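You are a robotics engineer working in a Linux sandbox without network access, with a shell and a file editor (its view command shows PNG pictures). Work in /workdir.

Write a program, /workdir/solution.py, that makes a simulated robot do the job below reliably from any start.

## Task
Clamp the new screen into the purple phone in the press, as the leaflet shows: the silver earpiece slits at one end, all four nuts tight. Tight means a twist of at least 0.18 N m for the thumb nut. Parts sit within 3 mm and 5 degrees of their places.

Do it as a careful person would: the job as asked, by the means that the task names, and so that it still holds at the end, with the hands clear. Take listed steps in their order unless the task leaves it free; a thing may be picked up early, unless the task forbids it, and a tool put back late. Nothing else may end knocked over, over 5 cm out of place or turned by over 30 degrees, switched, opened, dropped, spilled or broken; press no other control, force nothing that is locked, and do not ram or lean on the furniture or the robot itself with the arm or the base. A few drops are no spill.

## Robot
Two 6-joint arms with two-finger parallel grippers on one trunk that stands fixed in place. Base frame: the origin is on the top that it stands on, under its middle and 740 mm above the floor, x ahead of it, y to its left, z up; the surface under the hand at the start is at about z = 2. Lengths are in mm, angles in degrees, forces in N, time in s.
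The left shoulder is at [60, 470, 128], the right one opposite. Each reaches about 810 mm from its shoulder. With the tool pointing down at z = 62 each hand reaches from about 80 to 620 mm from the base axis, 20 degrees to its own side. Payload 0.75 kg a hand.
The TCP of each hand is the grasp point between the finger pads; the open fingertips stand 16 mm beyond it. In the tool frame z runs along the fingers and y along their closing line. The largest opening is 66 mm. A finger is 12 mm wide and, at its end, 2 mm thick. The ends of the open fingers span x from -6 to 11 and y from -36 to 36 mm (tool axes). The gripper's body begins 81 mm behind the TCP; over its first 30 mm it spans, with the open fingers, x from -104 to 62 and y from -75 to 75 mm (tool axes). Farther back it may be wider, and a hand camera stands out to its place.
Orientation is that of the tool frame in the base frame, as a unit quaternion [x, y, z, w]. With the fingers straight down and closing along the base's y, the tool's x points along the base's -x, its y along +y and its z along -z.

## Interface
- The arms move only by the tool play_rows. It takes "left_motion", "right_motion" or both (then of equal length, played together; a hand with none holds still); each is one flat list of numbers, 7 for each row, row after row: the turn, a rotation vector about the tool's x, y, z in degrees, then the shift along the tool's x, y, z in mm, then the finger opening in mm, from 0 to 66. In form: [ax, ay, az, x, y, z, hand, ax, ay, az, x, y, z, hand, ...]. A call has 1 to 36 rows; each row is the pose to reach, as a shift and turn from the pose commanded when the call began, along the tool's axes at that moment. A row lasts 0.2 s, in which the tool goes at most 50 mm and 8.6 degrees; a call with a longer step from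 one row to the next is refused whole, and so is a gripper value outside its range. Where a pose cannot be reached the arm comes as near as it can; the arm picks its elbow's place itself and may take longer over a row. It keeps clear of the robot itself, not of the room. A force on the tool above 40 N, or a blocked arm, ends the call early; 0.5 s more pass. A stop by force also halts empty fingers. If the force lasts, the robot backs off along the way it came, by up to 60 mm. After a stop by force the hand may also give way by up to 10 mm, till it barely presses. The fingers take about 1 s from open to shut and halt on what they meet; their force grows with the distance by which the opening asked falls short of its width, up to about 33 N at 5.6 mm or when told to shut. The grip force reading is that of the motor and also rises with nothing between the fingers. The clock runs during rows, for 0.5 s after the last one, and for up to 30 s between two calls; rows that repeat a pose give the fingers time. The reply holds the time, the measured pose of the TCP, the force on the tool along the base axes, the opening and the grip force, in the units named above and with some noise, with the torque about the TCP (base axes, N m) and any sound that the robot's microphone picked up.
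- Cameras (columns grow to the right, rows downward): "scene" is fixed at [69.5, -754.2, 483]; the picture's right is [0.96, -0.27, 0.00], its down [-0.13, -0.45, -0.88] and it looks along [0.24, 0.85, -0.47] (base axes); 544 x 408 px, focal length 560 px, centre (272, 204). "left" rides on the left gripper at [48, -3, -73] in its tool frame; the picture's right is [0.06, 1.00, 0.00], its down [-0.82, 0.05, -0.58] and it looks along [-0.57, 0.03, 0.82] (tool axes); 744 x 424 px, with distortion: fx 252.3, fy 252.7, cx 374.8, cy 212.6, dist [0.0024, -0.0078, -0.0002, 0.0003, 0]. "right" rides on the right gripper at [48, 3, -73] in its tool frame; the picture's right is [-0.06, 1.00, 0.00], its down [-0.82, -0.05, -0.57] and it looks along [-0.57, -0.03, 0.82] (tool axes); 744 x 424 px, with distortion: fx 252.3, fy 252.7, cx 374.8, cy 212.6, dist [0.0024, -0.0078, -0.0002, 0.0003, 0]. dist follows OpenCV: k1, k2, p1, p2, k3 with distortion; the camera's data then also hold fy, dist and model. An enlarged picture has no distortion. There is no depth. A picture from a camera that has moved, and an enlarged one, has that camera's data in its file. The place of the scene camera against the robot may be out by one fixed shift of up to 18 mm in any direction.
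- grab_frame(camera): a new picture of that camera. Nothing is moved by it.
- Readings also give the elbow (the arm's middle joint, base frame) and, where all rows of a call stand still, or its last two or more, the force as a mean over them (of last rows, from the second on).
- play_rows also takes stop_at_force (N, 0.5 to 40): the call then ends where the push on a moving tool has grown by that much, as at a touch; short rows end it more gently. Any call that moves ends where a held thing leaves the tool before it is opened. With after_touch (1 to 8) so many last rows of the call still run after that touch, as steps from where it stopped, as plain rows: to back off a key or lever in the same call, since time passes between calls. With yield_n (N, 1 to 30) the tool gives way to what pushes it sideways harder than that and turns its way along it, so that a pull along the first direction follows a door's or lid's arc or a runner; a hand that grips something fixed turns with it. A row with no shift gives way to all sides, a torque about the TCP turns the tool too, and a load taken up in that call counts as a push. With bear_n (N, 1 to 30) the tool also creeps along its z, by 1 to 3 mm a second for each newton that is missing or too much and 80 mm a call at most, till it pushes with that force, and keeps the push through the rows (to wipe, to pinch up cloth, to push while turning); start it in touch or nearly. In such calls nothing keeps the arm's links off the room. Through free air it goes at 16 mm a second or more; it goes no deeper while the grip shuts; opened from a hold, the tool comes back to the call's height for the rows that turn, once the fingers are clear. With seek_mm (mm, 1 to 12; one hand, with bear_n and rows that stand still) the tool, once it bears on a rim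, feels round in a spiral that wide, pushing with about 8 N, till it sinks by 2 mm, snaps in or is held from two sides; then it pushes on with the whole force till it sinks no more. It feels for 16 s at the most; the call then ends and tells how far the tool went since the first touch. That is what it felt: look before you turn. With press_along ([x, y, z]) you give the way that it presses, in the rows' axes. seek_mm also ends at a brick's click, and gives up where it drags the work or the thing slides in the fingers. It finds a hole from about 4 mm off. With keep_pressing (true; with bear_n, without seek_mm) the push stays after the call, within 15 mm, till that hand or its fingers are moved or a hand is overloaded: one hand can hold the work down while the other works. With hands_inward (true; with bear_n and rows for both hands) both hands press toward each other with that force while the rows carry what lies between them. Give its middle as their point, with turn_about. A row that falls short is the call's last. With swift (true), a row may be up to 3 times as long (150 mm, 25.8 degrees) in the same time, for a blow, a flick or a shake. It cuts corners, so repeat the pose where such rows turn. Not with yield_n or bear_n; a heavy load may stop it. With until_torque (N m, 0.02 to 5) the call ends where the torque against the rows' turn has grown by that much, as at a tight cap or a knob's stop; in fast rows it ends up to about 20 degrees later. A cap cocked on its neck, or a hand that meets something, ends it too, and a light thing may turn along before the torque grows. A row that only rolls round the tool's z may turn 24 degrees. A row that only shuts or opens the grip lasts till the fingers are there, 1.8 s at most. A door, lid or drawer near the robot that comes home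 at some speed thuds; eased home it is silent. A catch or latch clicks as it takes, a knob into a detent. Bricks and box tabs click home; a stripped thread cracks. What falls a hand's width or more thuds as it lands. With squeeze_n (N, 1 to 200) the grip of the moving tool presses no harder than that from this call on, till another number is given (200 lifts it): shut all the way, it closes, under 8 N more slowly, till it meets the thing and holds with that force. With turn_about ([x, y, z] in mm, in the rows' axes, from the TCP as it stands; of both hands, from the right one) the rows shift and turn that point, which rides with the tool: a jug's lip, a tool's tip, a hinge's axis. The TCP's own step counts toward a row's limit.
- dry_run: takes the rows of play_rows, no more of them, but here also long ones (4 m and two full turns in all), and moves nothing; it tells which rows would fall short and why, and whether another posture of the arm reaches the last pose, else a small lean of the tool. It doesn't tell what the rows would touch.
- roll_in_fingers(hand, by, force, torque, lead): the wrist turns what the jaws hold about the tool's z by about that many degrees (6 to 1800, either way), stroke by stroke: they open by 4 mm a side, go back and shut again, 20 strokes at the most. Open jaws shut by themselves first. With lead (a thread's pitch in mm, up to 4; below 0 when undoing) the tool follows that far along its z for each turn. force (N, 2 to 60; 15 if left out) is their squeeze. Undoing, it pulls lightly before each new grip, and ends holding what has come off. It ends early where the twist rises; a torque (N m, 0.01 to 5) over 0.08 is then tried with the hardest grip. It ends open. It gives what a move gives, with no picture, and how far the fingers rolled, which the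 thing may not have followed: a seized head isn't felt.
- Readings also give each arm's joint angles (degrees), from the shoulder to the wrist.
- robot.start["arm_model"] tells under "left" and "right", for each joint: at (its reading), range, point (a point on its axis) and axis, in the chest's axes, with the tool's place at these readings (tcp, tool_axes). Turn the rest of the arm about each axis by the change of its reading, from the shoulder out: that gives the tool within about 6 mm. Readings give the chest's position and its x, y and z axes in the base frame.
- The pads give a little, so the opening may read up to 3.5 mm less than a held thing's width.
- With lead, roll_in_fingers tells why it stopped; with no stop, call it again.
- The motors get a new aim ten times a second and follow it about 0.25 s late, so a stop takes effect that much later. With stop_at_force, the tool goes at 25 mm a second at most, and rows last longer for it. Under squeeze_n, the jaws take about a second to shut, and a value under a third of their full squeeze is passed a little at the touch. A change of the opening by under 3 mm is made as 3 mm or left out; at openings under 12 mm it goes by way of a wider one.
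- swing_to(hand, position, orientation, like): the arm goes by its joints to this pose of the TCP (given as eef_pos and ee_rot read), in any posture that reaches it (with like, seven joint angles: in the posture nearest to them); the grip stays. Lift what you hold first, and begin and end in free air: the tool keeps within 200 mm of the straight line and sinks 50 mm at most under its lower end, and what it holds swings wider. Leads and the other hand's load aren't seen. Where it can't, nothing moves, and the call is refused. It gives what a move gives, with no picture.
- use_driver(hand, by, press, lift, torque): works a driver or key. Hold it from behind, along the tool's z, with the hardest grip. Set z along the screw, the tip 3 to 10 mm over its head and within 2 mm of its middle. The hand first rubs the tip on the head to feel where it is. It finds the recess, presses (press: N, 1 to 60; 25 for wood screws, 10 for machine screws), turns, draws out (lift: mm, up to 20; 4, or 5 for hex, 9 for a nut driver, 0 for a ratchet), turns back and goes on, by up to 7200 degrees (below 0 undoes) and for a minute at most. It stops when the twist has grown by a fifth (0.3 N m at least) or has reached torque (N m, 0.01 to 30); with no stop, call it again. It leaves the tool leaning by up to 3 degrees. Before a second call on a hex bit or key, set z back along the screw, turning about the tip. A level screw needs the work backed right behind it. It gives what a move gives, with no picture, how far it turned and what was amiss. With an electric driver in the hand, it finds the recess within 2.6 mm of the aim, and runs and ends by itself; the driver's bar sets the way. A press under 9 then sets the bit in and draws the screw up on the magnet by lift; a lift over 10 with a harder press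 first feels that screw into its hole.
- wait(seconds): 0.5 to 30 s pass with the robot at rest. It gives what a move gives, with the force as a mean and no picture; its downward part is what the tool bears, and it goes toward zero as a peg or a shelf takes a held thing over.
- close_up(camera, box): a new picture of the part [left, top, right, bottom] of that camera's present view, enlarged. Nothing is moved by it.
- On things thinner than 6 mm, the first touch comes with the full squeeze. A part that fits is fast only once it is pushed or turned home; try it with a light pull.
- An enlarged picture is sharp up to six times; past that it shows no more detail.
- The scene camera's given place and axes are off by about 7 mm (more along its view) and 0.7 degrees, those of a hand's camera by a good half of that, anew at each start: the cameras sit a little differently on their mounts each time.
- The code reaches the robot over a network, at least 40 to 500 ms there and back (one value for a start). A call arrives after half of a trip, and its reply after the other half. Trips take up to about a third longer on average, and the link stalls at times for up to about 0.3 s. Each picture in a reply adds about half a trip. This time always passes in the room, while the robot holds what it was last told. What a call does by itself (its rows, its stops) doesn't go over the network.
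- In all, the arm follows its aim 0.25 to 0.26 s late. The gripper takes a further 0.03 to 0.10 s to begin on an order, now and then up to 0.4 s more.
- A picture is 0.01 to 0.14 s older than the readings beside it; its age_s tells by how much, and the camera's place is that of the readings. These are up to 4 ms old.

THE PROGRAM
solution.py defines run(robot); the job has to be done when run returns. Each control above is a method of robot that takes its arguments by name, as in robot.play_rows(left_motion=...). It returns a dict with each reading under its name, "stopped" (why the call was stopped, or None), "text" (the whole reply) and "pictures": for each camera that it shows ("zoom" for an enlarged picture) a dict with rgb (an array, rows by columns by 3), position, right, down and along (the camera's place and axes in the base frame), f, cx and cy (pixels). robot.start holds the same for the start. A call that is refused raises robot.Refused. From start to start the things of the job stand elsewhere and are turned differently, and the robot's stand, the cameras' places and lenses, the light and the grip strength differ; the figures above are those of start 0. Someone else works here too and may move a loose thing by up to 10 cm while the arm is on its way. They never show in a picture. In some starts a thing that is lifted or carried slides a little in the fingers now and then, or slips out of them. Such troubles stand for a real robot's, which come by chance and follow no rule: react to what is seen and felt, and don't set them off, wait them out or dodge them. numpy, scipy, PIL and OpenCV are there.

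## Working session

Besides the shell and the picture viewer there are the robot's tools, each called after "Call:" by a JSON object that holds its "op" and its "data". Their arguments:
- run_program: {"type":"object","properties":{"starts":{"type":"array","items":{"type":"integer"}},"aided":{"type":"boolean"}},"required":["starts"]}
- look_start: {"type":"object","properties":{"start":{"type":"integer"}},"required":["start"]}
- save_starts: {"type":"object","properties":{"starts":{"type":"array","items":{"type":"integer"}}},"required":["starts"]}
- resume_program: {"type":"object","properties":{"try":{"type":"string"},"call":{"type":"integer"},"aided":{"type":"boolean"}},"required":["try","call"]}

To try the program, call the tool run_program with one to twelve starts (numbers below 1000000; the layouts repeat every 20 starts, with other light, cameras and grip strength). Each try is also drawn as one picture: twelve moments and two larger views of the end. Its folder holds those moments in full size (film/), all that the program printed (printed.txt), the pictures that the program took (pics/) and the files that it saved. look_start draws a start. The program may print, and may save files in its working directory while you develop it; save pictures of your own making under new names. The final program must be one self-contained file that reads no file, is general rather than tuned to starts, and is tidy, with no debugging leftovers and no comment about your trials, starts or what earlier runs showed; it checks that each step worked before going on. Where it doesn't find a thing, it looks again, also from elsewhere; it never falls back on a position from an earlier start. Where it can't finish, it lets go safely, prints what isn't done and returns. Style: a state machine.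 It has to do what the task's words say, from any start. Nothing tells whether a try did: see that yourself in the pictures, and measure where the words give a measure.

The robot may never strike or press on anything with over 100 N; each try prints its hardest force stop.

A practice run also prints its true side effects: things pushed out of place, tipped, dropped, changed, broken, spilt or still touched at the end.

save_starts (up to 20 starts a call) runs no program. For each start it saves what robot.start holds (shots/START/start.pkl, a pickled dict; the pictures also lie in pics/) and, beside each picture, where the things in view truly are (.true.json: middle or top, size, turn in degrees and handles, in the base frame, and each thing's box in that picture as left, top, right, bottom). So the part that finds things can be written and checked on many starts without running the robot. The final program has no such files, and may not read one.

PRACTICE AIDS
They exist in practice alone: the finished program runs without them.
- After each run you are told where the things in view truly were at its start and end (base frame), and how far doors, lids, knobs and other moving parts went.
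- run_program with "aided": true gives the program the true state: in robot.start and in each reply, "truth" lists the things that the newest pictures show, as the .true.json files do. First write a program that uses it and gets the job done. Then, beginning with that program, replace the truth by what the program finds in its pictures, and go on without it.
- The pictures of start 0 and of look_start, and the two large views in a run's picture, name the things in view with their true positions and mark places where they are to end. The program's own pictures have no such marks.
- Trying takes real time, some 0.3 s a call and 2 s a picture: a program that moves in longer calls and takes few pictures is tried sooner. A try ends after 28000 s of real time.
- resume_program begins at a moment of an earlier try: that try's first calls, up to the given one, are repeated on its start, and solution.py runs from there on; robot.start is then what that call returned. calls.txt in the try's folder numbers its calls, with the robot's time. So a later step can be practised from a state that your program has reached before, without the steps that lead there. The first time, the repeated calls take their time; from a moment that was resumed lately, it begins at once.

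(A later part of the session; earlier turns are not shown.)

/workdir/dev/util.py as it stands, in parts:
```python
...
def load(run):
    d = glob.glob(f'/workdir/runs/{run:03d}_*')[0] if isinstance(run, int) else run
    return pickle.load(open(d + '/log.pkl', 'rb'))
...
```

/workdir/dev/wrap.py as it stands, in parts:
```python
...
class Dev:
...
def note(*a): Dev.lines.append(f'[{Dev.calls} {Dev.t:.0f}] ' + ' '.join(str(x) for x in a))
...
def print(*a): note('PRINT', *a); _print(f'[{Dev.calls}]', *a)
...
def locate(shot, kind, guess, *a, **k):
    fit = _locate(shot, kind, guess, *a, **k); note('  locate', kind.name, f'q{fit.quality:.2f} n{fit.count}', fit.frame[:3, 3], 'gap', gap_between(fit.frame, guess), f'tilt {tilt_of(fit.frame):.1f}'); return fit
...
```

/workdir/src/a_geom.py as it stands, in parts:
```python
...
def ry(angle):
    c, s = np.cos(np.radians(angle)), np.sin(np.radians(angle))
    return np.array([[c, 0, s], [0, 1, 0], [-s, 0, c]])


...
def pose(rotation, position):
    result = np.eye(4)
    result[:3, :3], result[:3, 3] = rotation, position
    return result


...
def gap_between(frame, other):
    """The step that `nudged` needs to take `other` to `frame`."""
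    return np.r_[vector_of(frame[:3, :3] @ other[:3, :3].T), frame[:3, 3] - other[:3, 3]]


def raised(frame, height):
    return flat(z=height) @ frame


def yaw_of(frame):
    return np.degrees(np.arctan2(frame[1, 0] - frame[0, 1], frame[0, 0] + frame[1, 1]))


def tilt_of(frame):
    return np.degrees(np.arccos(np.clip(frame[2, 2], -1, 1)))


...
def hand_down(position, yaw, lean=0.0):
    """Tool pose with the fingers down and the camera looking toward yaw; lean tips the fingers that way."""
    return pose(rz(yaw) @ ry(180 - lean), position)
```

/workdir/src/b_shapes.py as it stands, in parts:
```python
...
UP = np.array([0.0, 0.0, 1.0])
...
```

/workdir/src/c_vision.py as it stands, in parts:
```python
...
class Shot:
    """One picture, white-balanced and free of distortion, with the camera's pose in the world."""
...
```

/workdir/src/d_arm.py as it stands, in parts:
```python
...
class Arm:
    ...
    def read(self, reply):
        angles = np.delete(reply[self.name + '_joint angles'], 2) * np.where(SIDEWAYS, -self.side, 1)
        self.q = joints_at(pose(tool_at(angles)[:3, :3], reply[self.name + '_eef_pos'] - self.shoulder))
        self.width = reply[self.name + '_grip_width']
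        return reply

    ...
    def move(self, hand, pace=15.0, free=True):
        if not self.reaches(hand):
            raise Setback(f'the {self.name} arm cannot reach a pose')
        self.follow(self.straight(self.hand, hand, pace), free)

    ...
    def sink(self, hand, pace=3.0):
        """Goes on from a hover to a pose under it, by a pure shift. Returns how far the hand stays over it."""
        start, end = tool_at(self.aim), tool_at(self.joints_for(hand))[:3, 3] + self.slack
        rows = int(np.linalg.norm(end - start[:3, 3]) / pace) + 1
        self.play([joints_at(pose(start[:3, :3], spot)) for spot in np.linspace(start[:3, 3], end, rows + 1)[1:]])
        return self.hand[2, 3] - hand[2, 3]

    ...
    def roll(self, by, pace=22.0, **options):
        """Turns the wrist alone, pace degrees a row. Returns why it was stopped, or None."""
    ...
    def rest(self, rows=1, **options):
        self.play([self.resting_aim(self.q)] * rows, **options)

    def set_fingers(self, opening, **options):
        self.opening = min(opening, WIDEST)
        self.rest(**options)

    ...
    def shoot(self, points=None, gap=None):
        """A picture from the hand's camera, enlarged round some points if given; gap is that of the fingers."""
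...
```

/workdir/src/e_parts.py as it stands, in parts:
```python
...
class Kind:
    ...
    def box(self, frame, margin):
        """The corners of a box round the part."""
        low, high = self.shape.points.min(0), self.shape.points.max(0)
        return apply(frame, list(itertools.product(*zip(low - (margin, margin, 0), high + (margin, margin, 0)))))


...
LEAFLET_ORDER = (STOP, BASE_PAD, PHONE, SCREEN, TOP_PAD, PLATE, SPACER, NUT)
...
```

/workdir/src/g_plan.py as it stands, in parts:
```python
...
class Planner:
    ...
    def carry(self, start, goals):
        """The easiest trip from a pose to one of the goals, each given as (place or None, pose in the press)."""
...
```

View /workdir/start0/pics/000_scene.png

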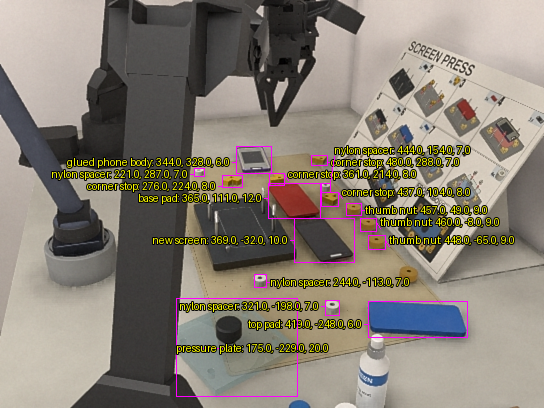

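```bash
cd /workdir && cat runs/023_start9/notes.txt | cut -c1-260 | tail -80; ls runs/018_start9 runs/023_start9; cat dev/util.py
```

```text
[463 835]   sink z 66.9 miss [-0.06 -0.07 -0.33  0.1  -0.28  2.66] F [-0.6, 2.6, 8.7] w 23.5
[463 835] allow [160.0, -190.0]
[464 838]   roll [140.] {'until_torque': 0.15} q5 16.0 154.5 lag 0.9 at [203.6  -3.8  69.4] T [0.01, -0.09, 0.07] F [0.8, 1.2, 0.2] w 23.5 
[465 840]   fingers (34,) {} w 34.3 grip 0.1
[466 840]   locate thumb nut q0.97 n105 [203.6   -4.42  64.6 ] gap [-0.03  0.18 12.52  0.33 -0.11  1.8 ] tilt 0.2
[466 840] NUT [-0.03  0.18 12.52  0.33 -0.11  4.8 ]
[466 840] allow [20.0, -330.0]
[467 844]   roll [-300] {} q5 155.0 -145.0 lag -0.47 at [202.8  -2.2  69.8] T [-0.09, 0.04, -0.09] F [1.1, 6.7, -0.8] w 34.3 
[468 846]   fingers (0,) {'squeeze_n': 20} w 24.0 grip 18.0
[468 846] allow [320.0, -30.0]
[469 850]   roll [300] {'until_torque': 0.1} q5 -145.0 154.3 lag 0.88 at [203.6  -4.4  69.6] T [-0.08, 0.04, 0.11] F [0.4, -0.4, -0.4] w 23.5 
[470 852]   fingers (34,) {} w 34.3 grip 0.1
[471 852]   locate thumb nut q1.00 n113 [203.43  -4.33  63.96] gap [-0.17  0.14  1.89  0.17 -0.02  1.16] tilt 0.2
[471 852] NUT [-0.17  0.14  1.89  0.17 -0.02  4.16]
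[471 852] allow [20.0, -330.0]
[472 856]   roll [-300] {} q5 154.0 -144.8 lag -0.83 at [202.6  -4.2  70.4] T [-0.03, 0.05, -0.11] F [0.2, 2.3, -1.7] w 34.3 
[473 857]   fingers (0,) {'squeeze_n': 20} w 25.1 grip 17.9
[473 857] allow [320.0, -30.0]
[474 860]   roll [300] {'until_torque': 0.1} q5 -145.0 154.3 lag 0.97 at [203.6  -4.5  70.1] T [-0.06, 0.03, 0.12] F [1.5, 1.3, 0.7] w 25.1 
[475 862]   fingers (34,) {} w 34.0 grip 0.0
[476 862]   locate thumb nut q0.99 n112 [203.42  -4.44  63.06] gap [ 0.01  0.18  1.44  0.15 -0.13  0.26] tilt 0.2
[476 862] NUT [ 0.01  0.18  1.44  0.15 -0.13  3.26]
[476 862] allow [20.0, -330.0]
[477 866]   roll [-300] {} q5 155.0 -144.7 lag -0.91 at [202.8  -4.   71.1] T [0.07, 0.02, -0.07] F [1.2, 1.8, -2.9] w 34.0 
[478 868]   fingers (0,) {'squeeze_n': 20} w 24.0 grip 18.1
[478 868] allow [320.0, -30.0]
[479 872]   roll [300] {'until_torque': 0.1} q5 -145.0 154.5 lag 0.93 at [203.4  -3.   70.9] T [-0.06, -0.01, 0.12] F [1.7, 1.6, -0.1] w 23.2 
[480 874]   fingers (34,) {} w 34.3 grip 0.0
[481 874]   locate thumb nut q0.98 n106 [203.6   -4.46  62.19] gap [ -0.14   0.14 -15.4    0.33  -0.15  -0.61] tilt 0.2
[481 874] NUT [ -0.14   0.14 -15.4    0.33  -0.15   2.39]
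[481 874] allow [20.0, -330.0]
[482 878]   roll [-300] {} q5 155.0 -144.8 lag -0.62 at [203.1  -1.6  71.9] T [-0.07, 0.01, -0.06] F [3.2, 6.7, -0.3] w 34.3 
[483 880]   fingers (0,) {'squeeze_n': 20} w 24.0 grip 19.1
[483 880] allow [320.0, -30.0]
[484 886]   roll [300] {'until_torque': 0.1} q5 -145.0 154.7 lag 0.65 at [203.2  -2.7  71. ] T [-0.06, -0.04, 0.15] F [-0.7, -1.8, -0.5] w 23.5 
[485 888]   fingers (34,) {} w 33.5 grip 0.0
[486 888]   locate thumb nut q0.97 n110 [203.55  -4.25  61.45] gap [-0.04  0.16  5.87  0.28  0.05 -1.35] tilt 0.2
[486 888] NUT [-0.04  0.16  5.87  0.28  0.05  1.65]
[486 888] allow [20.0, -330.0]
[487 892]   roll [-300] {} q5 155.0 -144.4 lag -0.8 at [202.1  -2.6  71.8] T [0.01, 0.06, -0.07] F [1.3, 0.8, -1.4] w 33.5 
[488 894]   fingers (0,) {'squeeze_n': 20} w 25.1 grip 18.8
[488 894] allow [320.0, -30.0]
[489 900]   roll [300] {'until_torque': 0.1} q5 -145.0 154.9 lag 0.77 at [203.5  -3.5  71.1] T [-0.05, -0.03, 0.13] F [0.2, -1.1, 0.2] w 24.8 
[490 901]   fingers (34,) {} w 34.0 grip 0.0
[491 901]   locate thumb nut q1.00 n108 [203.52  -4.16  60.56] gap [-0.05  0.16  6.54  0.26  0.14 -2.24] tilt 0.2
[491 901] NUT [-0.05  0.16  6.54  0.26  0.14  0.76]
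[491 901] allow [20.0, -330.0]
[492 906]   roll [-300] {} q5 155.0 -144.4 lag -0.62 at [202.9  -2.2  71.9] T [-0.09, -0.01, -0.05] F [1.7, 5.7, -0.6] w 34.0 
[493 906]   fingers (0,) {'squeeze_n': 20} w 23.5 grip 17.3
[493 906] allow [320.0, -30.0]
[494 912]   roll [300] {'until_torque': 0.1} q5 -145.0 154.7 lag 0.98 at [203.3  -2.7  71.2] T [0.0, -0.09, 0.12] F [-0.5, -2.9, -1.2] w 23.2 
[495 913]   fingers (34,) {} w 34.3 grip 0.1
[496 913]   locate thumb nut q1.00 n108 [203.45  -4.26  59.65] gap [ -0.05   0.11 -14.12   0.18   0.04  -3.15] tilt 0.1
[496 913] NUT [ -0.05   0.11 -14.12   0.18   0.04  -0.15]
[496 913] allow [20.0, -330.0]
[497 918]   roll [-300] {} q5 155.0 -144.8 lag -0.41 at [202.4  -2.   71.5] T [-0.06, -0.02, -0.06] F [0.4, 1.2, -0.5] w 34.3 
[498 919]   fingers (0,) {'squeeze_n': 20} w 24.3 grip 15.5
[498 919] allow [320.0, -30.0]
[499 921] ODD play_rows {'stopped': 'stopped in row 3 (right hand): the held thing left the tool; the commanded pose is now the measured one', 'stopped in row 3 (right hand)': 'the held thing left the tool; the commanded pose is now the measured one'}
[499 921]   roll [300] {'until_torque': 0.1} q5 -145.0 -86.3 lag None at [218.   -6.5  71.9] T [-0.07, 0.06, 0.01] F [1.3, 2.8, 0.7] w 0.0 stopped in row 3 (right hand): the held thing left the tool; the commanded pose is now the measured one
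[501 924]   fingers (34,) {} w 34.0 grip 0.1
[502 924]   locate thumb nut q1.00 n113 [203.31  -4.81  59.73] gap [ 0.15  0.03 -3.85  0.05 -0.51 -3.07] tilt 0.2
[502 924] NUT [ 0.15  0.03 -3.85  0.05 -0.51 -0.07]
[503 926]   roll [-65.] {} q5 -86.0 -150.5 lag -0.77 at [219.2  -6.9  73.2] T [0.08, 0.06, -0.1] F [-0.4, 0.9, -1.1] w 34.0 
[504 927]   fingers (0,) {'squeeze_n': 200} w 0.0 grip 25.8
[505 928]   roll [10] {'pace': 10} q5 -151.0 -140.9 lag 0.56 at [218.8  -6.4  73.6] T [0.04, -0.08, 0.07] F [-0.2, -1.2, -1.5] w 0.0 
[506 930]   roll [10] {'pace': 10} q5 -141.0 -130.8 lag 0.42 at [218.9  -5.9  73.8] T [-0.03, 0.04, 0.12] F [1.6, 3.2, -0.5] w 0.0 
[507 931]   roll [10] {'pace': 10} q5 -131.0 -120.9 lag 0.54 at [218.6  -6.   74. ] T [0.08, -0.02, 0.05] F [-0.2, -0.3, -2.0] w 0.0 
[508 932]   roll [10] {'pace': 10} q5 -121.0 -110.9 lag 0.55 at [218.6  -5.9  74.2] T [0.03, -0.09, 0.1] F [-0.6, -1.3, -1.4] w 0.0 
[509 934]   roll [10] {'pace': 10} q5 -111.0 -100.7 lag 0.33 at [219.   -6.1  74.4] T [-0.05, 0.05, 0.11] F [1.4, 3.7, -1.3] w 0.0 
[510 935]   roll [10] {'pace': 10} q5 -101.0 -91.0 lag 0.66 at [219.2  -5.   74.5] T [-0.11, -0.03, 0.07] F [1.8, 2.2, -0.1] w 0.0 
[511 936]   roll [10] {'pace': 10} q5 -91.0 -81.0 lag 0.66 at [218.6  -5.3  74.6] T [0.06, -0.06, 0.12] F [-0.5, -1.4, -1.3] w 0.0 
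[512 937]   roll [10] {'pace': 10} q5 -81.0 -70.9 lag 0.55 at [218.7  -5.8  74.5] T [0.04, 0.0, 0.06] F [-0.7, 0.3, -1.3] w 0.0 
[513 939]   roll [10] {'pace': 10} q5 -71.0 -61.1 lag 0.69 at [219.1  -4.6  75.1] T [-0.05, -0.01, 0.07] F [1.4, 4.8, 0.3] w 0.0 
[514 940]   roll [10] {'pace': 10} q5 -61.0 -51.1 lag 0.77 at [219.3  -5.   75.1] T [0.03, -0.06, 0.1] F [-0.7, -0.3, -1.2] w 0.0 
[515 941]   roll [10] {'pace': 10} q5 -51.0 -40.9 lag 0.54 at [218.8  -5.5  75. ] T [0.04, -0.07, 0.14] F [-0.5, -1.1, -1.4] w 0.0 
[516 943]   roll [10] {'pace': 10} q5 -41.0 -31.0 lag 0.64 at [219.   -5.2  75.1] T [-0.07, -0.03, 0.13] F [0.5, 0.1, -0.7] w 0.0 
[517 944]   fingers (34,) {} w 34.0 grip 0.1
[518 944]   locate thumb nut q1.00 n72 [203.01  -4.46  59.43] gap [ 0.18  0.08 -8.94 -0.25 -0.16 -3.37] tilt 0.2
[518 944] NUT [ 0.18  0.08 -8.94 -0.25 -0.16 -0.37]
runs/018_start9:
calls.txt
dev.pkl
film
film.png
notes.txt
pics
printed.txt
solution.py

runs/023_start9:
calls.txt
dev.pkl
film
film.png
notes.txt
pics
printed.txt
solution.py
import pickle, cv2, numpy as np, glob, json
def load(run):
    d = glob.glob(f'/workdir/runs/{run:03d}_*')[0] if isinstance(run, int) else run
    return pickle.load(open(d + '/log.pkl', 'rb'))
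def pic(e):
    p = dict(next(iter(e['r']['pictures'].values())))
    p['rgb'] = cv2.imdecode(p['rgb'], 1)[:, :, ::-1].copy()
    return p
def sheet(ims, path, cols=2, labels=None, scale=1):
    h = max(i.shape[0] for i in ims); w = max(i.shape[1] for i in ims)
    rows = -(-len(ims) // cols)
    m = np.zeros((rows * h, cols * w, 3), np.uint8)
    for k, i in enumerate(ims):
        r, c = divmod(k, cols)
        m[r * h:r * h + i.shape[0], c * w:c * w + i.shape[1]] = i[:, :, ::-1]
        if labels is not None:
            cv2.putText(m, str(labels[k]), (c * w + 4, r * h + 16), 0, 0.55, (0, 0, 0), 3); cv2.putText(m, str(labels[k]), (c * w + 4, r * h + 16), 0, 0.55, (0, 255, 255), 1)
    if scale != 1: m = cv2.resize(m, None, fx=scale, fy=scale, interpolation=cv2.INTER_AREA)
    cv2.imwrite(path, m)
def show(L, idx, path='/workdir/tmp/a.png', cols=2, scale=1):
    sheet([pic(L[i])['rgb'] for i in idx], path, cols, idx, scale)
```

```bash
cd /workdir && cat > exp/nut.py <<'EOF'
def EXPERIMENT(job):
    arm, kind = job.carry.arm, job.carry.part.kind
    def allow(): return next(r for c, n, k, r in Dev.log[::-1] if 't' in r)[arm.name + " joints allow a turn about the tool's z of"]
    seat = job.bench.press @ job.carry.goal
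    def look():
        shot = arm.shoot(kind.box(raised(seat, 3), 8)); fit = locate(shot, kind, raised(seat, 3), 3, 15, (2, 2, 6, 2, 2, 4))
        note('NUT', gap_between(fit.frame, seat)); return fit.frame
    def regrip(squeeze):
        arm.set_fingers(36)
        arm.roll(max(allow()[1] + 15, -320))
        nut = look()
        yaw = yaw_of(arm.hand @ pose(ry(180), (0, 0, 0)))
        arm.move(hand_down(nut[:3, 3] + 3.5 * UP, yaw), pace=2)
        arm.set_fingers(0, squeeze_n=squeeze)
        return nut[2, 3] - seat[2, 3]
    def torque():
        r = arm.read(job.robot.wait(seconds=1)); note('WAIT', r[arm.name + '_wrist_torque'], r[arm.name + '_force'], 'q5', arm.q[5].round(2), 'lag', None if arm.aim is None else (arm.aim - arm.q)[5].round(2)); return r[arm.name + '_wrist_torque'][2]
    for d in (-4, -6):
        arm.sink(raised(job.target, kind.entry + d), pace=2)
    arm.roll(max(allow()[1] + 15, -320))
    arm.roll(min(allow()[0] - 15, 320), until_torque=0.15)
    for k in range(9):
        h = regrip(20)
        if h < 0.7: break
        if arm.roll(min(allow()[0] - 15, 320, 360 * (h - 0.3)), until_torque=0.1): break
    for k in range(3):
        regrip(200); torque()
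        for j in range(20):
            arm.roll(15, pace=5)
            if torque() > 0.45: break
        else: continue
        break
    arm.rest(); torque()
    regrip(200); torque()
    for j in range(5):
        arm.roll(1.5, pace=5)
        if torque() > 0.45: break
    arm.rest(); arm.set_fingers(36); look()
EOF
python3 build.py resume 018_start9 461 insert exp exp/nut.py
```

```text
/workdir/runs/018_start9 (461, 'insert')
1473 lines
```

Call:
{"op": "resume_program", "data": {"try": "018_start9", "call": 461}}

```text
start 9: the program ran to its end; ended at 1220 s after 205 calls; force stops 0; side effects: none; picture: runs/024_start9/film.png
truly, at the start (base frame, mm): corner stop middle [229.0, 214.0, 8.0], turned -9.0 degrees; corner stop middle [169.0, 230.0, 8.0], turned -170.0 degrees; corner stop middle [380.0, 309.0, 8.0], turned -59.0 degrees; corner stop middle [265.0, 278.0, 8.0], turned -111.0 degrees; base pad middle [370.0, 102.0, 12.0], turned -90.0 degrees; glued phone body middle [391.0, 220.0, 6.0], turned 1.0 degrees; new screen middle [369.0, -42.0, 10.0], turned -89.0 degrees; top pad middle [380.0, -205.0, 6.0], turned -94.0 degrees; pressure plate middle [155.0, -197.0, 19.0], turned -15.0 degrees; nylon spacer middle [323.0, 295.0, 7.0], turned 53.0 degrees; nylon spacer middle [169.0, 304.0, 7.0], turned -55.0 degrees; nylon spacer middle [432.0, 102.0, 7.0], turned -118.0 degrees; nylon spacer middle [428.0, 140.0, 7.0], turned 8.0 degrees; thumb nut middle [436.0, 16.0, 9.0], turned -97.0 degrees; thumb nut middle [427.0, -42.0, 9.0], turned -93.0 degrees; thumb nut middle [437.0, -93.0, 9.0], turned -95.0 degrees
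truly, at the end (base frame, mm): corner stop middle [279.0, 93.0, 24.0], turned 3.0 degrees; corner stop middle [216.0, 92.0, 24.0], turned 91.0 degrees; corner stop middle [218.0, -36.0, 24.0], turned -179.0 degrees; corner stop middle [281.0, -35.0, 24.0], turned -92.0 degrees; top pad middle [249.0, 24.0, 37.0], turned -89.0 degrees; pressure plate middle [248.0, 28.0, 59.0], turned -89.0 degrees; nylon spacer middle [202.0, 59.0, 52.0], turned 48.0 degrees; nylon spacer middle [294.0, -2.0, 60.0], turned 141.0 degrees; nylon spacer middle [203.0, -5.0, 52.0], turned 47.0 degrees; thumb nut middle [436.0, 16.0, 9.0], turned -97.0 degrees; thumb nut middle [203.0, -4.0, 65.0], turned -164.0 degrees; thumb nut middle [437.0, -93.0, 9.0], turned -95.0 degrees; thumb nut middle [456.0, -237.0, 9.0], turned 144.0 degrees; press base middle [248.0, 28.0, 35.0], turned -89.0 degrees; leaflet middle [583.0, 31.0, 133.0], turned -90.0 degrees; mist bottle middle [300.0, -365.0, 50.0], turned -90.0 degrees
calls 666 sim 1219 real 1636 cpu 2
```

```bash
cd /workdir && grep -E "NUT|WAIT|roll|ODD" runs/024_start9/notes.txt | sed -E 's/at \[([^]]*)\]/at[\1]/' | cut -c1-170 | awk 'NR<34 || NR>90'
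```

```text
[464 838] ODD play_rows {'stopped': 'stopped in row 7 (right hand): the held thing left the tool; the commanded pose is now the measured one', 'stopped in row 7 (right ha
[464 838]   roll [-175.] {} q5 16.0 -120.3 lag None at[221.8 -10.5  67.3] T [-0.09, 0.02, -0.03] F [0.8, 2.3, -0.7] w 0.0 stopped in row 7 (right hand): the held thing le
[466 843]   roll [275.] {'until_torque': 0.15} q5 -120.0 154.2 lag 0.68 at[224.4 -11.   68.2] T [0.02, 0.05, 0.06] F [0.0, 2.0, -2.6] w 0.0 
[468 849]   roll [-315.] {} q5 154.0 -159.6 lag -1.18 at[228.   -7.1  71.8] T [-0.02, 0.0, -0.3] F [1.8, 1.1, -4.5] w 36.2 
[469 849] NUT [ 0.15  0.21 -0.48 -0.89 -2.13  4.98]
[472 858]   roll [315.] {'until_torque': 0.1} q5 -156.0 158.1 lag 0.65 at[225.   -6.6  74.3] T [0.03, 0.02, 0.09] F [0.4, 1.0, -0.8] w 0.0 
[474 864]   roll [-315.] {} q5 159.0 -156.1 lag -0.72 at[224.4  -5.3  77.6] T [0.0, -0.03, -0.06] F [0.9, 2.0, 0.3] w 35.9 
[475 864] NUT [-0.16  0.35  4.12 -1.46 -2.86  4.94]
[478 876]   roll [315.] {'until_torque': 0.1} q5 -154.0 160.2 lag 0.56 at[202.6  -6.8  69.5] T [0.02, 0.13, 0.09] F [0.0, -1.0, 0.1] w 23.5 
[480 881]   roll [-315.] {} q5 160.0 -154.0 lag -0.69 at[202.   -7.2  70. ] T [-0.02, -0.01, -0.06] F [0.7, -1.2, -1.5] w 36.5 
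[481 881] NUT [-0.05  0.06 12.76 -0.74 -2.75  3.52]
[484 890]   roll [315.] {'until_torque': 0.1} q5 -154.0 160.2 lag 0.72 at[202.4  -6.3  69. ] T [-0.09, 0.1, 0.12] F [0.4, 1.3, 0.8] w 23.2 
[486 896]   roll [-315.] {} q5 160.0 -154.6 lag -0.19 at[201.4  -5.9  69.8] T [0.07, -0.04, -0.1] F [0.9, 0.9, -1.7] w 36.2 
[487 896] NUT [-0.   -0.03 -2.38 -0.91 -2.17  2.77]
[490 905]   roll [315.] {'until_torque': 0.1} q5 -155.0 159.4 lag 0.94 at[202.6  -7.   68.4] T [-0.08, 0.14, 0.11] F [-0.3, -3.2, 0.4] w 23.2 
[492 910]   roll [-315.] {} q5 160.0 -155.1 lag -0.5 at[201.8  -6.8  69. ] T [0.05, -0.06, -0.1] F [-0.7, 0.9, -1.5] w 36.2 
[493 910] NUT [-0.11  0.06 12.14 -0.61 -2.61  1.9 ]
[496 920]   roll [315.] {'until_torque': 0.1} q5 -155.0 159.0 lag 0.6 at[202.5  -6.9  65.8] T [-0.07, 0.11, 0.12] F [-0.1, 2.1, -0.6] w 23.2 
[498 926]   roll [-315.] {} q5 159.0 -155.3 lag -0.58 at[202.2  -5.8  66.1] T [-0.01, 0.04, -0.1] F [0.9, 3.5, -0.2] w 36.2 
[499 926] NUT [-0.12  0.01 -2.46 -0.9  -2.58  0.98]
[502 935]   roll [244.] {'until_torque': 0.1} q5 -156.0 87.8 lag 1.04 at[202.5  -6.6  66.1] T [-0.28, 0.08, 0.09] F [0.9, 2.7, 0.7] w 23.2 
[504 940]   roll [-245.] {} q5 88.0 -156.5 lag -0.71 at[201.8  -6.8  66.9] T [0.03, -0.04, -0.08] F [0.6, 2.4, -0.7] w 36.2 
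[505 940] NUT [-0.12  0.02 -6.56 -0.88 -2.77  0.3 ]
[509 946]   roll [5.] {} q5 -157.0 -152.0 lag 0.35 at[202.4  -7.6  64.8] T [0.05, 0.03, 0.11] F [-0.6, -1.0, -1.5] w 35.9 
[510 946] NUT [-0.06  0.07 -5.33 -0.93 -2.59  0.24]
[513 951] WAIT [0.19, 0.03, 0.01] [-0.3, -2.5, -0.4] q5 -152.04 lag -0.03
[514 953]   roll [15] {'pace': 5} q5 -152.0 -137.8 lag 0.76 at[204.1  -6.4  65. ] T [0.07, -0.12, 0.13] F [1.3, -1.3, 0.2] w 23.2 
[515 955] WAIT [-0.03, -0.19, 0.05] [0.0, -1.6, 0.1] q5 -137.77 lag 0.7
[516 956]   roll [15] {'pace': 5} q5 -138.0 -122.6 lag 0.52 at[204.2  -7.   65. ] T [0.04, -0.08, 0.15] F [0.7, -1.3, 0.2] w 23.2 
[517 958] WAIT [-0.13, -0.17, 0.11] [1.3, -1.4, 0.6] q5 -122.4 lag 0.33
[518 960]   roll [15] {'pace': 5} q5 -122.0 -107.7 lag 0.65 at[204.1  -7.5  65.1] T [0.09, -0.11, 0.13] F [-1.0, -5.6, 0.7] w 23.2 
[519 962] WAIT [-0.07, -0.15, 0.13] [-0.4, -5.3, 0.2] q5 -107.52 lag 0.45
[520 964]   roll [15] {'pace': 5} q5 -108.0 -92.7 lag 0.66 at[204.1  -7.8  65.1] T [0.12, -0.08, 0.15] F [0.9, 2.1, 1.9] w 23.2 
[581 1073] WAIT [0.2, 0.19, 0.13] [-0.6, -4.3, -0.9] q5 7.55 lag 0.31
[582 1074]   roll [15] {'pace': 5} q5 8.0 22.4 lag 0.44 at[201.5  -7.3  64.3] T [-0.05, 0.19, 0.13] F [-1.0, -2.5, 0.3] w 23.2 
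[583 1076] WAIT [0.22, 0.17, 0.1] [0.9, -3.3, 0.3] q5 22.52 lag 0.34
[584 1078]   roll [15] {'pace': 5} q5 23.0 37.5 lag 0.4 at[201.4  -7.1  64.2] T [-0.12, 0.12, 0.14] F [-0.3, -1.9, 0.9] w 23.2 
[585 1080] WAIT [0.0, -0.02, 0.11] [-1.5, -3.2, 0.4] q5 37.66 lag 0.2
[586 1082]   roll [15] {'pace': 5} q5 38.0 52.6 lag 0.28 at[201.5  -7.1  64.1] T [-0.2, 0.13, 0.11] F [1.5, 4.4, 1.7] w 23.2 
[587 1083] WAIT [-0.22, 0.1, 0.06] [0.3, 3.2, 1.3] q5 52.67 lag 0.19
[588 1085]   roll [15] {'pace': 5} q5 53.0 67.5 lag 0.39 at[201.4  -6.9  64.1] T [-0.21, 0.12, 0.12] F [0.2, -0.4, 0.6] w 23.2 
[589 1087] WAIT [-0.19, 0.1, 0.1] [1.1, 1.5, 0.5] q5 67.47 lag 0.39
[590 1089]   roll [15] {'pace': 5} q5 67.0 82.4 lag 0.47 at[201.3  -6.6  64.1] T [-0.09, 0.1, 0.13] F [-1.7, -4.8, 0.0] w 23.2 
[591 1091] WAIT [0.04, 0.06, 0.13] [-2.0, -5.3, 0.1] q5 82.49 lag 0.36
[592 1092]   roll [15] {'pace': 5} q5 82.0 97.5 lag 0.36 at[201.4  -6.4  64.1] T [-0.13, 0.17, 0.12] F [-0.9, -4.8, -0.4] w 23.2 
[593 1094] WAIT [-0.04, 0.17, 0.11] [-1.0, -3.7, 0.1] q5 97.65 lag 0.21
[594 1096]   roll [15] {'pace': 5} q5 98.0 112.3 lag 0.56 at[201.6  -6.1  64.2] T [-0.19, 0.21, 0.11] F [0.5, -0.3, 0.2] w 23.2 
[595 1098] WAIT [-0.02, 0.16, 0.09] [0.5, -0.4, 0.1] q5 112.4 lag 0.46
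[596 1100]   roll [15] {'pace': 5} q5 112.0 127.4 lag 0.47 at[201.8  -5.9  64.2] T [-0.17, 0.23, 0.14] F [1.6, 5.6, -0.1] w 23.2 
[597 1101] WAIT [-0.1, 0.26, 0.11] [2.2, 4.8, 0.0] q5 127.38 lag 0.48
[598 1103]   roll [15] {'pace': 5} q5 127.0 142.3 lag 0.6 at[201.9  -5.6  64. ] T [-0.09, 0.1, 0.1] F [1.4, 3.6, -0.2] w 23.2 
[599 1105] WAIT [-0.09, 0.14, 0.14] [2.0, 3.2, 0.0] q5 142.46 lag 0.4
[601 1110]   roll [-295.] {} q5 142.0 -151.8 lag -0.67 at[201.4  -5.5  64.5] T [-0.09, 0.04, -0.08] F [1.5, 3.1, 0.2] w 36.2 
[602 1110] NUT [ 0.   -0.01  1.02 -0.84 -2.57 -1.06]
[605 1116] WAIT [-0.07, 0.09, 0.0] [-0.3, 0.3, -1.7] q5 -152.05 lag -0.02
[606 1118]   roll [15] {'pace': 5} q5 -152.0 -137.4 lag 0.28 at[202.3  -7.1  63.6] T [-0.04, 0.1, 0.1] F [-1.1, -4.7, 0.7] w 24.8 
[607 1120] WAIT [-0.04, 0.11, 0.06] [0.5, 0.9, 0.4] q5 -137.35 lag 0.28
[608 1122]   roll [15] {'pace': 5} q5 -137.0 -122.5 lag 0.39 at[202.1  -7.1  63.5] T [-0.21, 0.11, 0.14] F [0.5, 2.2, 0.5] w 24.8 
[609 1124] WAIT [-0.12, 0.09, 0.12] [1.6, -0.2, -0.3] q5 -122.22 lag 0.15
[610 1125]   roll [15] {'pace': 5} q5 -122.0 -107.5 lag 0.45 at[202.1  -7.1  63.6] T [-0.27, 0.17, 0.09] F [0.0, 0.6, 1.0] w 24.8 
[611 1127] WAIT [-0.27, 0.15, 0.08] [1.0, 2.2, 1.3] q5 -107.32 lag 0.25
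[612 1129]   roll [15] {'pace': 5} q5 -107.0 -92.7 lag 0.59 at[202.   -7.1  63.5] T [-0.4, 0.02, 0.15] F [2.0, 3.9, 1.5] w 24.8 
[613 1131] WAIT [-0.2, 0.16, 0.08] [-0.2, -0.3, -0.1] q5 -92.43 lag 0.35
[614 1132]   roll [15] {'pace': 5} q5 -92.0 -77.5 lag 0.4 at[202.   -7.   63.4] T [-0.29, 0.21, 0.11] F [1.5, 3.3, 0.4] w 24.8 
[615 1134] WAIT [-0.25, 0.13, 0.08] [1.0, 1.8, 0.3] q5 -77.37 lag 0.3
[616 1136]   roll [15] {'pace': 5} q5 -77.0 -62.4 lag 0.29 at[201.9  -6.9  63.4] T [-0.32, 0.21, 0.12] F [1.6, 2.9, 0.4] w 24.8 
[617 1138] WAIT [-0.31, 0.21, 0.11] [1.5, 2.2, 0.6] q5 -62.27 lag 0.2
[618 1139]   roll [15] {'pace': 5} q5 -62.0 -47.3 lag 0.19 at[202.   -6.7  63.5] T [-0.28, 0.24, 0.15] F [1.4, 2.7, 0.6] w 24.8 
[619 1141] WAIT [-0.15, 0.21, 0.1] [0.7, 0.6, -0.2] q5 -47.26 lag 0.19
[620 1143]   roll [15] {'pace': 5} q5 -47.0 -32.3 lag 0.27 at[201.9  -6.5  63.4] T [-0.22, 0.26, 0.12] F [1.0, 2.5, 0.9] w 24.8 
[621 1145] WAIT [-0.16, 0.22, 0.11] [0.2, 1.5, -0.1] q5 -32.24 lag 0.17
[622 1147]   roll [15] {'pace': 5} q5 -32.0 -17.3 lag 0.26 at[202.   -6.5  63.4] T [-0.19, 0.29, 0.11] F [1.8, 3.5, 1.8] w 24.8 
[623 1148] WAIT [-0.18, 0.27, 0.1] [1.1, 2.6, 0.7] q5 -17.23 lag 0.16
[624 1150]   roll [15] {'pace': 5} q5 -17.0 -2.7 lag 0.58 at[202.1  -6.4  63.4] T [0.09, 0.09, 0.11] F [-1.3, -6.1, 0.2] w 24.8 
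[625 1152] WAIT [0.09, 0.16, 0.12] [-1.2, -3.5, 0.1] q5 -2.46 lag 0.38
[626 1154]   roll [15] {'pace': 5} q5 -2.0 12.5 lag 0.47 at[202.2  -6.4  63.3] T [-0.07, 0.26, 0.17] F [1.8, 2.2, 0.7] w 24.8 
[627 1156] WAIT [-0.07, 0.17, 0.13] [0.4, 2.2, 0.7] q5 12.55 lag 0.38
[628 1157]   roll [15] {'pace': 5} q5 13.0 27.5 lag 0.42 at[202.2  -6.5  63.4] T [-0.18, 0.16, 0.11] F [0.9, 2.8, 0.8] w 24.8 
[629 1159] WAIT [-0.22, 0.02, 0.12] [1.3, 3.0, 1.1] q5 27.62 lag 0.31
[630 1161]   roll [15] {'pace': 5} q5 28.0 42.4 lag 0.54 at[202.3  -6.5  63.3] T [-0.28, 0.02, 0.08] F [-0.7, 1.1, -0.4] w 24.8 
[631 1163] WAIT [-0.26, 0.08, 0.09] [1.3, 3.2, 0.8] q5 42.69 lag 0.24
[632 1164]   roll [15] {'pace': 5} q5 43.0 57.5 lag 0.43 at[202.4  -6.5  63.2] T [-0.06, 0.04, 0.1] F [-1.1, -4.2, -0.7] w 24.8 
[633 1166] WAIT [0.2, 0.04, 0.1] [-1.0, -4.4, 0.0] q5 57.59 lag 0.33
[634 1168]   roll [15] {'pace': 5} q5 58.0 72.4 lag 0.54 at[202.5  -6.6  63.2] T [-0.03, 0.06, 0.13] F [-2.3, -4.2, 0.1] w 24.8 
[635 1170] WAIT [-0.16, 0.11, 0.11] [1.1, 1.1, -0.3] q5 72.59 lag 0.34
[636 1172]   roll [15] {'pace': 5} q5 73.0 87.5 lag 0.43 at[202.6  -6.7  63.2] T [-0.27, 0.18, 0.13] F [1.0, 0.6, 0.1] w 24.8 
[637 1174] WAIT [-0.29, 0.2, 0.13] [0.3, 2.5, 0.0] q5 87.6 lag 0.33
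[638 1175]   roll [15] {'pace': 5} q5 88.0 102.4 lag 0.53 at[202.6  -6.7  63.2] T [-0.09, 0.16, 0.14] F [-1.6, -2.9, -0.3] w 24.8 
[639 1177] WAIT [0.09, 0.09, 0.08] [-2.0, -5.1, -0.1] q5 102.4 lag 0.53
[640 1179]   roll [15] {'pace': 5} q5 102.0 117.5 lag 0.42 at[202.6  -6.8  63.1] T [-0.06, 0.14, 0.14] F [-0.9, -2.9, -0.4] w 24.8 
[641 1181] WAIT [0.13, 0.06, 0.12] [-1.2, -4.0, 0.0] q5 117.5 lag 0.42
[642 1182]   roll [15] {'pace': 5} q5 118.0 132.6 lag 0.34 at[202.6  -6.8  63.1] T [-0.23, 0.25, 0.14] F [-0.5, -0.4, -0.2] w 24.8 
[643 1184] WAIT [-0.17, 0.21, 0.1] [-0.3, 0.9, -0.6] q5 132.59 lag 0.34
[644 1186]   roll [15] {'pace': 5} q5 133.0 147.3 lag 0.65 at[202.6  -7.   63. ] T [0.06, 0.21, 0.1] F [-1.1, -5.3, 0.4] w 24.8 
[645 1188] WAIT [-0.15, 0.16, 0.14] [-0.1, 1.4, -0.3] q5 147.38 lag 0.55
[647 1191] WAIT [-0.24, 0.23, 0.02] [1.7, 4.2, 3.2] q5 147.38 lag 0.05
[649 1196]   roll [-305.] {} q5 147.0 -157.0 lag -0.51 at[202.6  -6.5  62.8] T [0.07, 0.0, -0.08] F [-0.6, -0.5, -0.2] w 35.9 
[650 1196] NUT [ 0.1  -0.22  1.87 -0.39 -2.2  -2.26]
[653 1202] WAIT [-0.02, 0.04, 0.0] [0.7, 2.7, -0.3] q5 -157.38 lag 0.01
[654 1203]   roll [2.] {'pace': 5} q5 -157.0 -156.1 lag 0.2 at[203.5  -5.9  62.1] T [-0.05, 0.15, 0.08] F [2.4, 2.8, 0.0] w 23.5 
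[655 1205] WAIT [-0.05, 0.11, 0.13] [1.3, 3.5, -0.1] q5 -155.98 lag 0.11
[656 1206]   roll [2.] {'pace': 5} q5 -156.0 -154.9 lag 0.52 at[203.7  -5.7  62.1] T [-0.06, 0.12, 0.09] F [0.9, 3.2, 0.2] w 23.2 
[657 1208] WAIT [-0.02, 0.07, 0.1] [1.2, 3.5, 0.6] q5 -154.8 lag 0.43
[658 1209]   roll [2.] {'pace': 5} q5 -155.0 -153.6 lag 0.73 at[203.8  -5.7  62.1] T [0.27, 0.05, 0.08] F [-1.2, -4.7, -0.1] w 23.2 
[659 1211] WAIT [0.26, 0.01, 0.07] [-1.0, -4.1, -0.2] q5 -153.59 lag 0.72
[660 1212]   roll [2.] {'pace': 5} q5 -154.0 -151.8 lag 0.43 at[203.8  -5.7  62.1] T [0.27, 0.06, 0.05] F [-0.2, -1.2, -0.7] w 23.2 
[661 1214] WAIT [0.23, 0.06, 0.06] [0.3, 0.0, -0.1] q5 -151.7 lag 0.33
[662 1215]   roll [2.] {'pace': 5} q5 -152.0 -150.4 lag 0.55 at[203.8  -6.2  62. ] T [0.0, 0.14, 0.1] F [1.6, 3.1, -0.2] w 23.2 
[663 1217] WAIT [-0.02, 0.2, 0.06] [1.8, 2.5, 0.2] q5 -150.31 lag 0.45
[666 1219] NUT [ 0.01  0.09  0.54 -0.67 -2.51 -1.87]
```

```bash
cd /workdir && cat > dev/t_text.py <<'EOF'
import sys,glob,pickle
D=pickle.load(open(glob.glob(f'/workdir/runs/{sys.argv[1]}*')[0]+'/dev.pkl','rb'))
for c,n,k,r in D['log']:
    if str(c) in sys.argv[2:]:
        print('==',c,n,{a:(b if not isinstance(b,list) or len(b)<9 else len(b)//7) for a,b in k.items()}); print('\n'.join(l for l in r['text'].splitlines() if not l.startswith(('left','chest'))))
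EOF
python3 dev/t_text.py 024 463 464 466 468 472; python3 dev/t_text.py 023 499
```

```text
== 463 play_rows {'right_motion': 2}
t: 834.9
right_eef_pos: [200.6, -4.6, 86.8]
right_ee_rot: [-0.463, 0.886, 0.019, -0.025]
right_force: [-0.7, 2.4, 8.6]
right_wrist_torque: [-0.2, -0.05, -0.03]
right_grip_width: 23.5
right_grasp_force: 17.9
right_joint angles: [71.7, 29.0, 0.0, 75.5, 3.7, 76.1, 15.6]
right_elbow: [121.8, -282.1, 362.0]
right joints allow a turn about the tool's z of: [160.0, -190.0]
== 464 play_rows {'right_motion': 8}
t: 837.7
right_eef_pos: [220.5, -9.0, 84.4]
right_ee_rot: [0.996, 0.081, -0.021, -0.01]
right_force: [0.8, 2.3, -0.7]
right_wrist_torque: [-0.09, 0.02, -0.03]
right_grip_width: 0.0
right_grasp_force: 0.0
right_joint angles: [69.7, 29.1, 0.0, 75.8, 2.7, 75.1, -120.3]
right_elbow: [129.0, -284.2, 361.0]
right joints allow a turn about the tool's z of: [290.0, -50.0]
stopped in row 7 (right hand): the held thing left the tool; the commanded pose is now the measured one
== 466 play_rows {'right_motion': 13, 'until_torque': 0.15}
t: 843.1
right_eef_pos: [222.0, -9.3, 85.3]
right_ee_rot: [0.678, 0.735, -0.007, -0.021]
right_force: [0.0, 2.0, -2.6]
right_wrist_torque: [0.02, 0.05, 0.06]
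right_grip_width: 0.0
right_grasp_force: 0.1
right_joint angles: [69.6, 29.1, 0.0, 75.7, 2.7, 75.1, 154.2]
right_elbow: [129.1, -285.1, 361.0]
right joints allow a turn about the tool's z of: [20.0, -330.0]
== 468 play_rows {'right_motion': 15}
t: 848.6
right_eef_pos: [226.2, -5.7, 88.9]
right_ee_rot: [0.912, 0.409, -0.006, -0.024]
right_force: [1.8, 1.1, -4.5]
right_wrist_torque: [-0.02, 0.0, -0.3]
right_grip_width: 36.2
right_grasp_force: 0.9
right_joint angles: [69.3, 28.9, 0.0, 75.4, 2.5, 74.3, -159.6]
right_elbow: [130.1, -286.1, 362.0]
right joints allow a turn about the tool's z of: [330.0, -10.0]
== 472 play_rows {'right_motion': 15, 'until_torque': 0.1}
t: 858.2
right_eef_pos: [222.3, -5.4, 91.2]
right_ee_rot: [0.697, 0.717, 0.01, -0.019]
right_force: [0.4, 1.0, -0.8]
right_wrist_torque: [0.03, 0.02, 0.09]
right_grip_width: 0.0
right_grasp_force: 0.1
right_joint angles: [70.1, 28.2, 0.0, 76.1, 1.6, 73.7, 158.1]
right_elbow: [126.0, -287.1, 364.1]
right joints allow a turn about the tool's z of: [10.0, -330.0]
== 499 play_rows {'right_motion': 14, 'until_torque': 0.1}
t: 921.1
right_eef_pos: [216.8, -5.9, 89.0]
right_ee_rot: [0.977, -0.211, -0.023, -0.019]
right_force: [1.3, 2.8, 0.7]
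right_wrist_torque: [-0.07, 0.06, 0.01]
right_grip_width: 0.0
right_grasp_force: 0.0
right_joint angles: [70.2, 28.0, 0.0, 76.8, 3.0, 73.4, -86.3]
right_elbow: [125.9, -288.0, 365.0]
right joints allow a turn about the tool's z of: [260.0, -80.0]
stopped in row 3 (right hand): the held thing left the tool; the commanded pose is now the measured one
```

View /workdir/runs/024_start9/film.png

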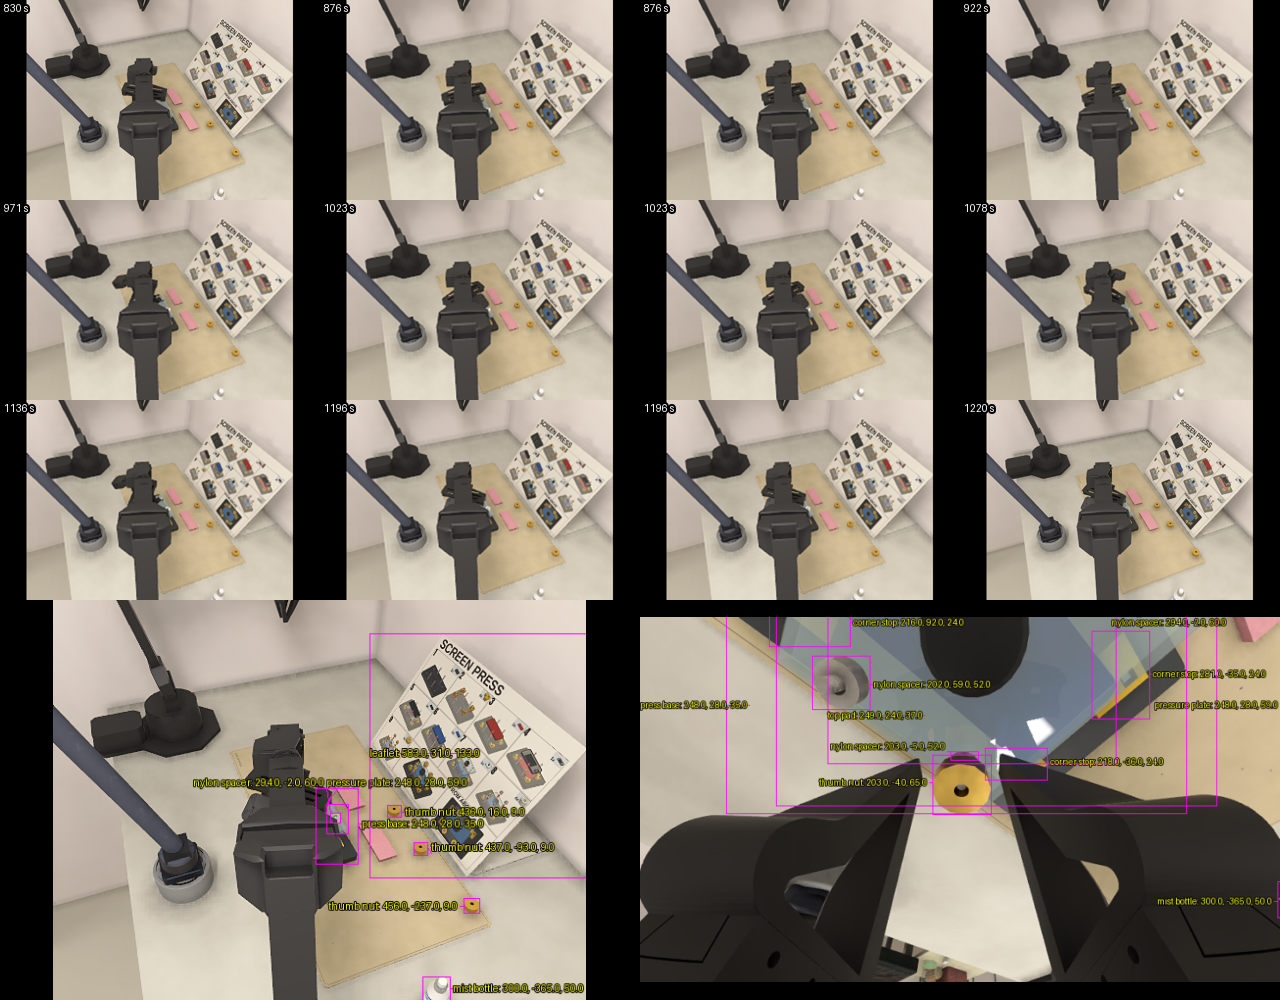

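```bash
cd /workdir/dev && cat > data.py <<'EOF'
from lib import *
import io
def loadrun(run):
    run=glob.glob(f'/workdir/runs/{run}*')[0]; D=pickle.load(open(run+'/dev.pkl','rb')); D['dir']=run
    D['files']=sorted(glob.glob(f"{run}/pics/*.png"),key=lambda f:int(os.path.basename(f).split('_')[0]))[-len(D['shots']):]
    st=sorted(D['cps'],key=lambda k:k[0])
    for r,f in zip(D['shots'],D['files']):
        r['file']=f; r['state']=[k for k in st if k[0]<r['call']][-1] if any(k[0]<r['call'] for k in st) else (0,'none')
    return D
def getshot(rec):
    f=rec['file']; p=json.load(open(f.rsplit('.',1)[0]+'.json')); p['rgb']=cv2.imread(f)[:,:,::-1].copy()
    s=Shot(p,rec['gain'],rec['camera']); s.masked=cv2.imdecode(rec['mask'],0); s.solids=rec.get('solids',[]); return s
KINDS={k.name:k for k in LEAFLET_ORDER}
class Up(pickle.Unpickler):
    def persistent_load(s,p): return None if p=='robot' else globals()[p[6:]] if p.startswith('class:') else KINDS[p[5:]]
def job_at(D,key): return Up(io.BytesIO(D['cps'][key])).load()
def best(rec,name):
    f=[f for f in rec['fits'] if f[0]==name]
    return max(f,key=lambda f:f[2]*f[3]) if f else None
EOF
cat > t_size.py <<'EOF'
from data import *
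runs=[os.path.basename(r) for r in sorted(glob.glob('/workdir/runs/018_*'))]+['017_start13','016_start0']
Ds=[]
for r in runs:
    try: Ds.append(loadrun(r))
    except Exception as e: print(r,e)
for name in KINDS:
    out=[]
    for D in Ds:
        for rec in D['shots']:
            b=best(rec,name)
            if b and rec['state'][1] in('approach',) and b[2]>0.7: out.append((b[1][2,3],rec['camera'][2,3],b[2],tilt_of(b[1])))
    o=np.array(out); print(name,len(o),' '.join(f'{z:.1f}@{h:.0f}' for z,h,q,t in o[:26]))
EOF
python3 t_size.py
```

```text
corner stop 50 1.5@129 1.4@101 1.5@128 1.6@102 2.5@132 1.7@104 1.2@142 1.1@115 -0.2@144 -0.2@115 1.6@135 1.7@108 1.9@136 1.7@108 0.3@133 0.2@106 1.3@134 1.5@108 2.2@141 2.1@112 2.2@141 2.0@113 1.9@145 1.8@119 1.6@143 1.5@117
base pad 12 7.7@122 7.9@98 8.1@133 8.0@106 7.8@139 7.9@113 7.6@134 8.0@111 8.1@140 8.1@116 8.2@137 8.3@111
phone 10 -0.4@122 0.1@95 0.9@130 0.1@105 -0.3@134 -0.1@109 -0.3@134 -0.1@108 -0.3@140 0.1@112
screen 15 7.5@138 7.9@111 7.8@132 8.3@101 8.0@129 8.1@103 7.3@135 7.7@112 5.9@319 7.1@142 7.3@118 7.3@146 7.4@117 7.5@136 8.1@112
top pad 8 1.4@133 1.3@106 1.3@128 1.3@102 0.9@136 0.7@107 0.9@137 0.9@109
pressure plate 8 1.1@156 1.0@130 0.9@152 0.9@122 1.2@165 0.9@137 0.5@159 0.6@134
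spacer 32 2.6@135 2.1@108 2.3@128 2.1@100 2.7@135 2.4@108 2.6@130 2.3@102 2.4@140 2.1@113 3.0@142 2.5@114 3.0@139 2.6@113 2.6@135 2.4@106 1.9@144 1.7@116 3.2@146 2.9@119 2.9@146 2.3@119 2.8@125 2.3@97 2.8@140 2.5@111
thumb nut 10 2.2@115 1.9@86 2.4@133 2.1@106 1.7@147 1.6@121 2.2@141 2.4@120 2.5@137 2.5@120
```

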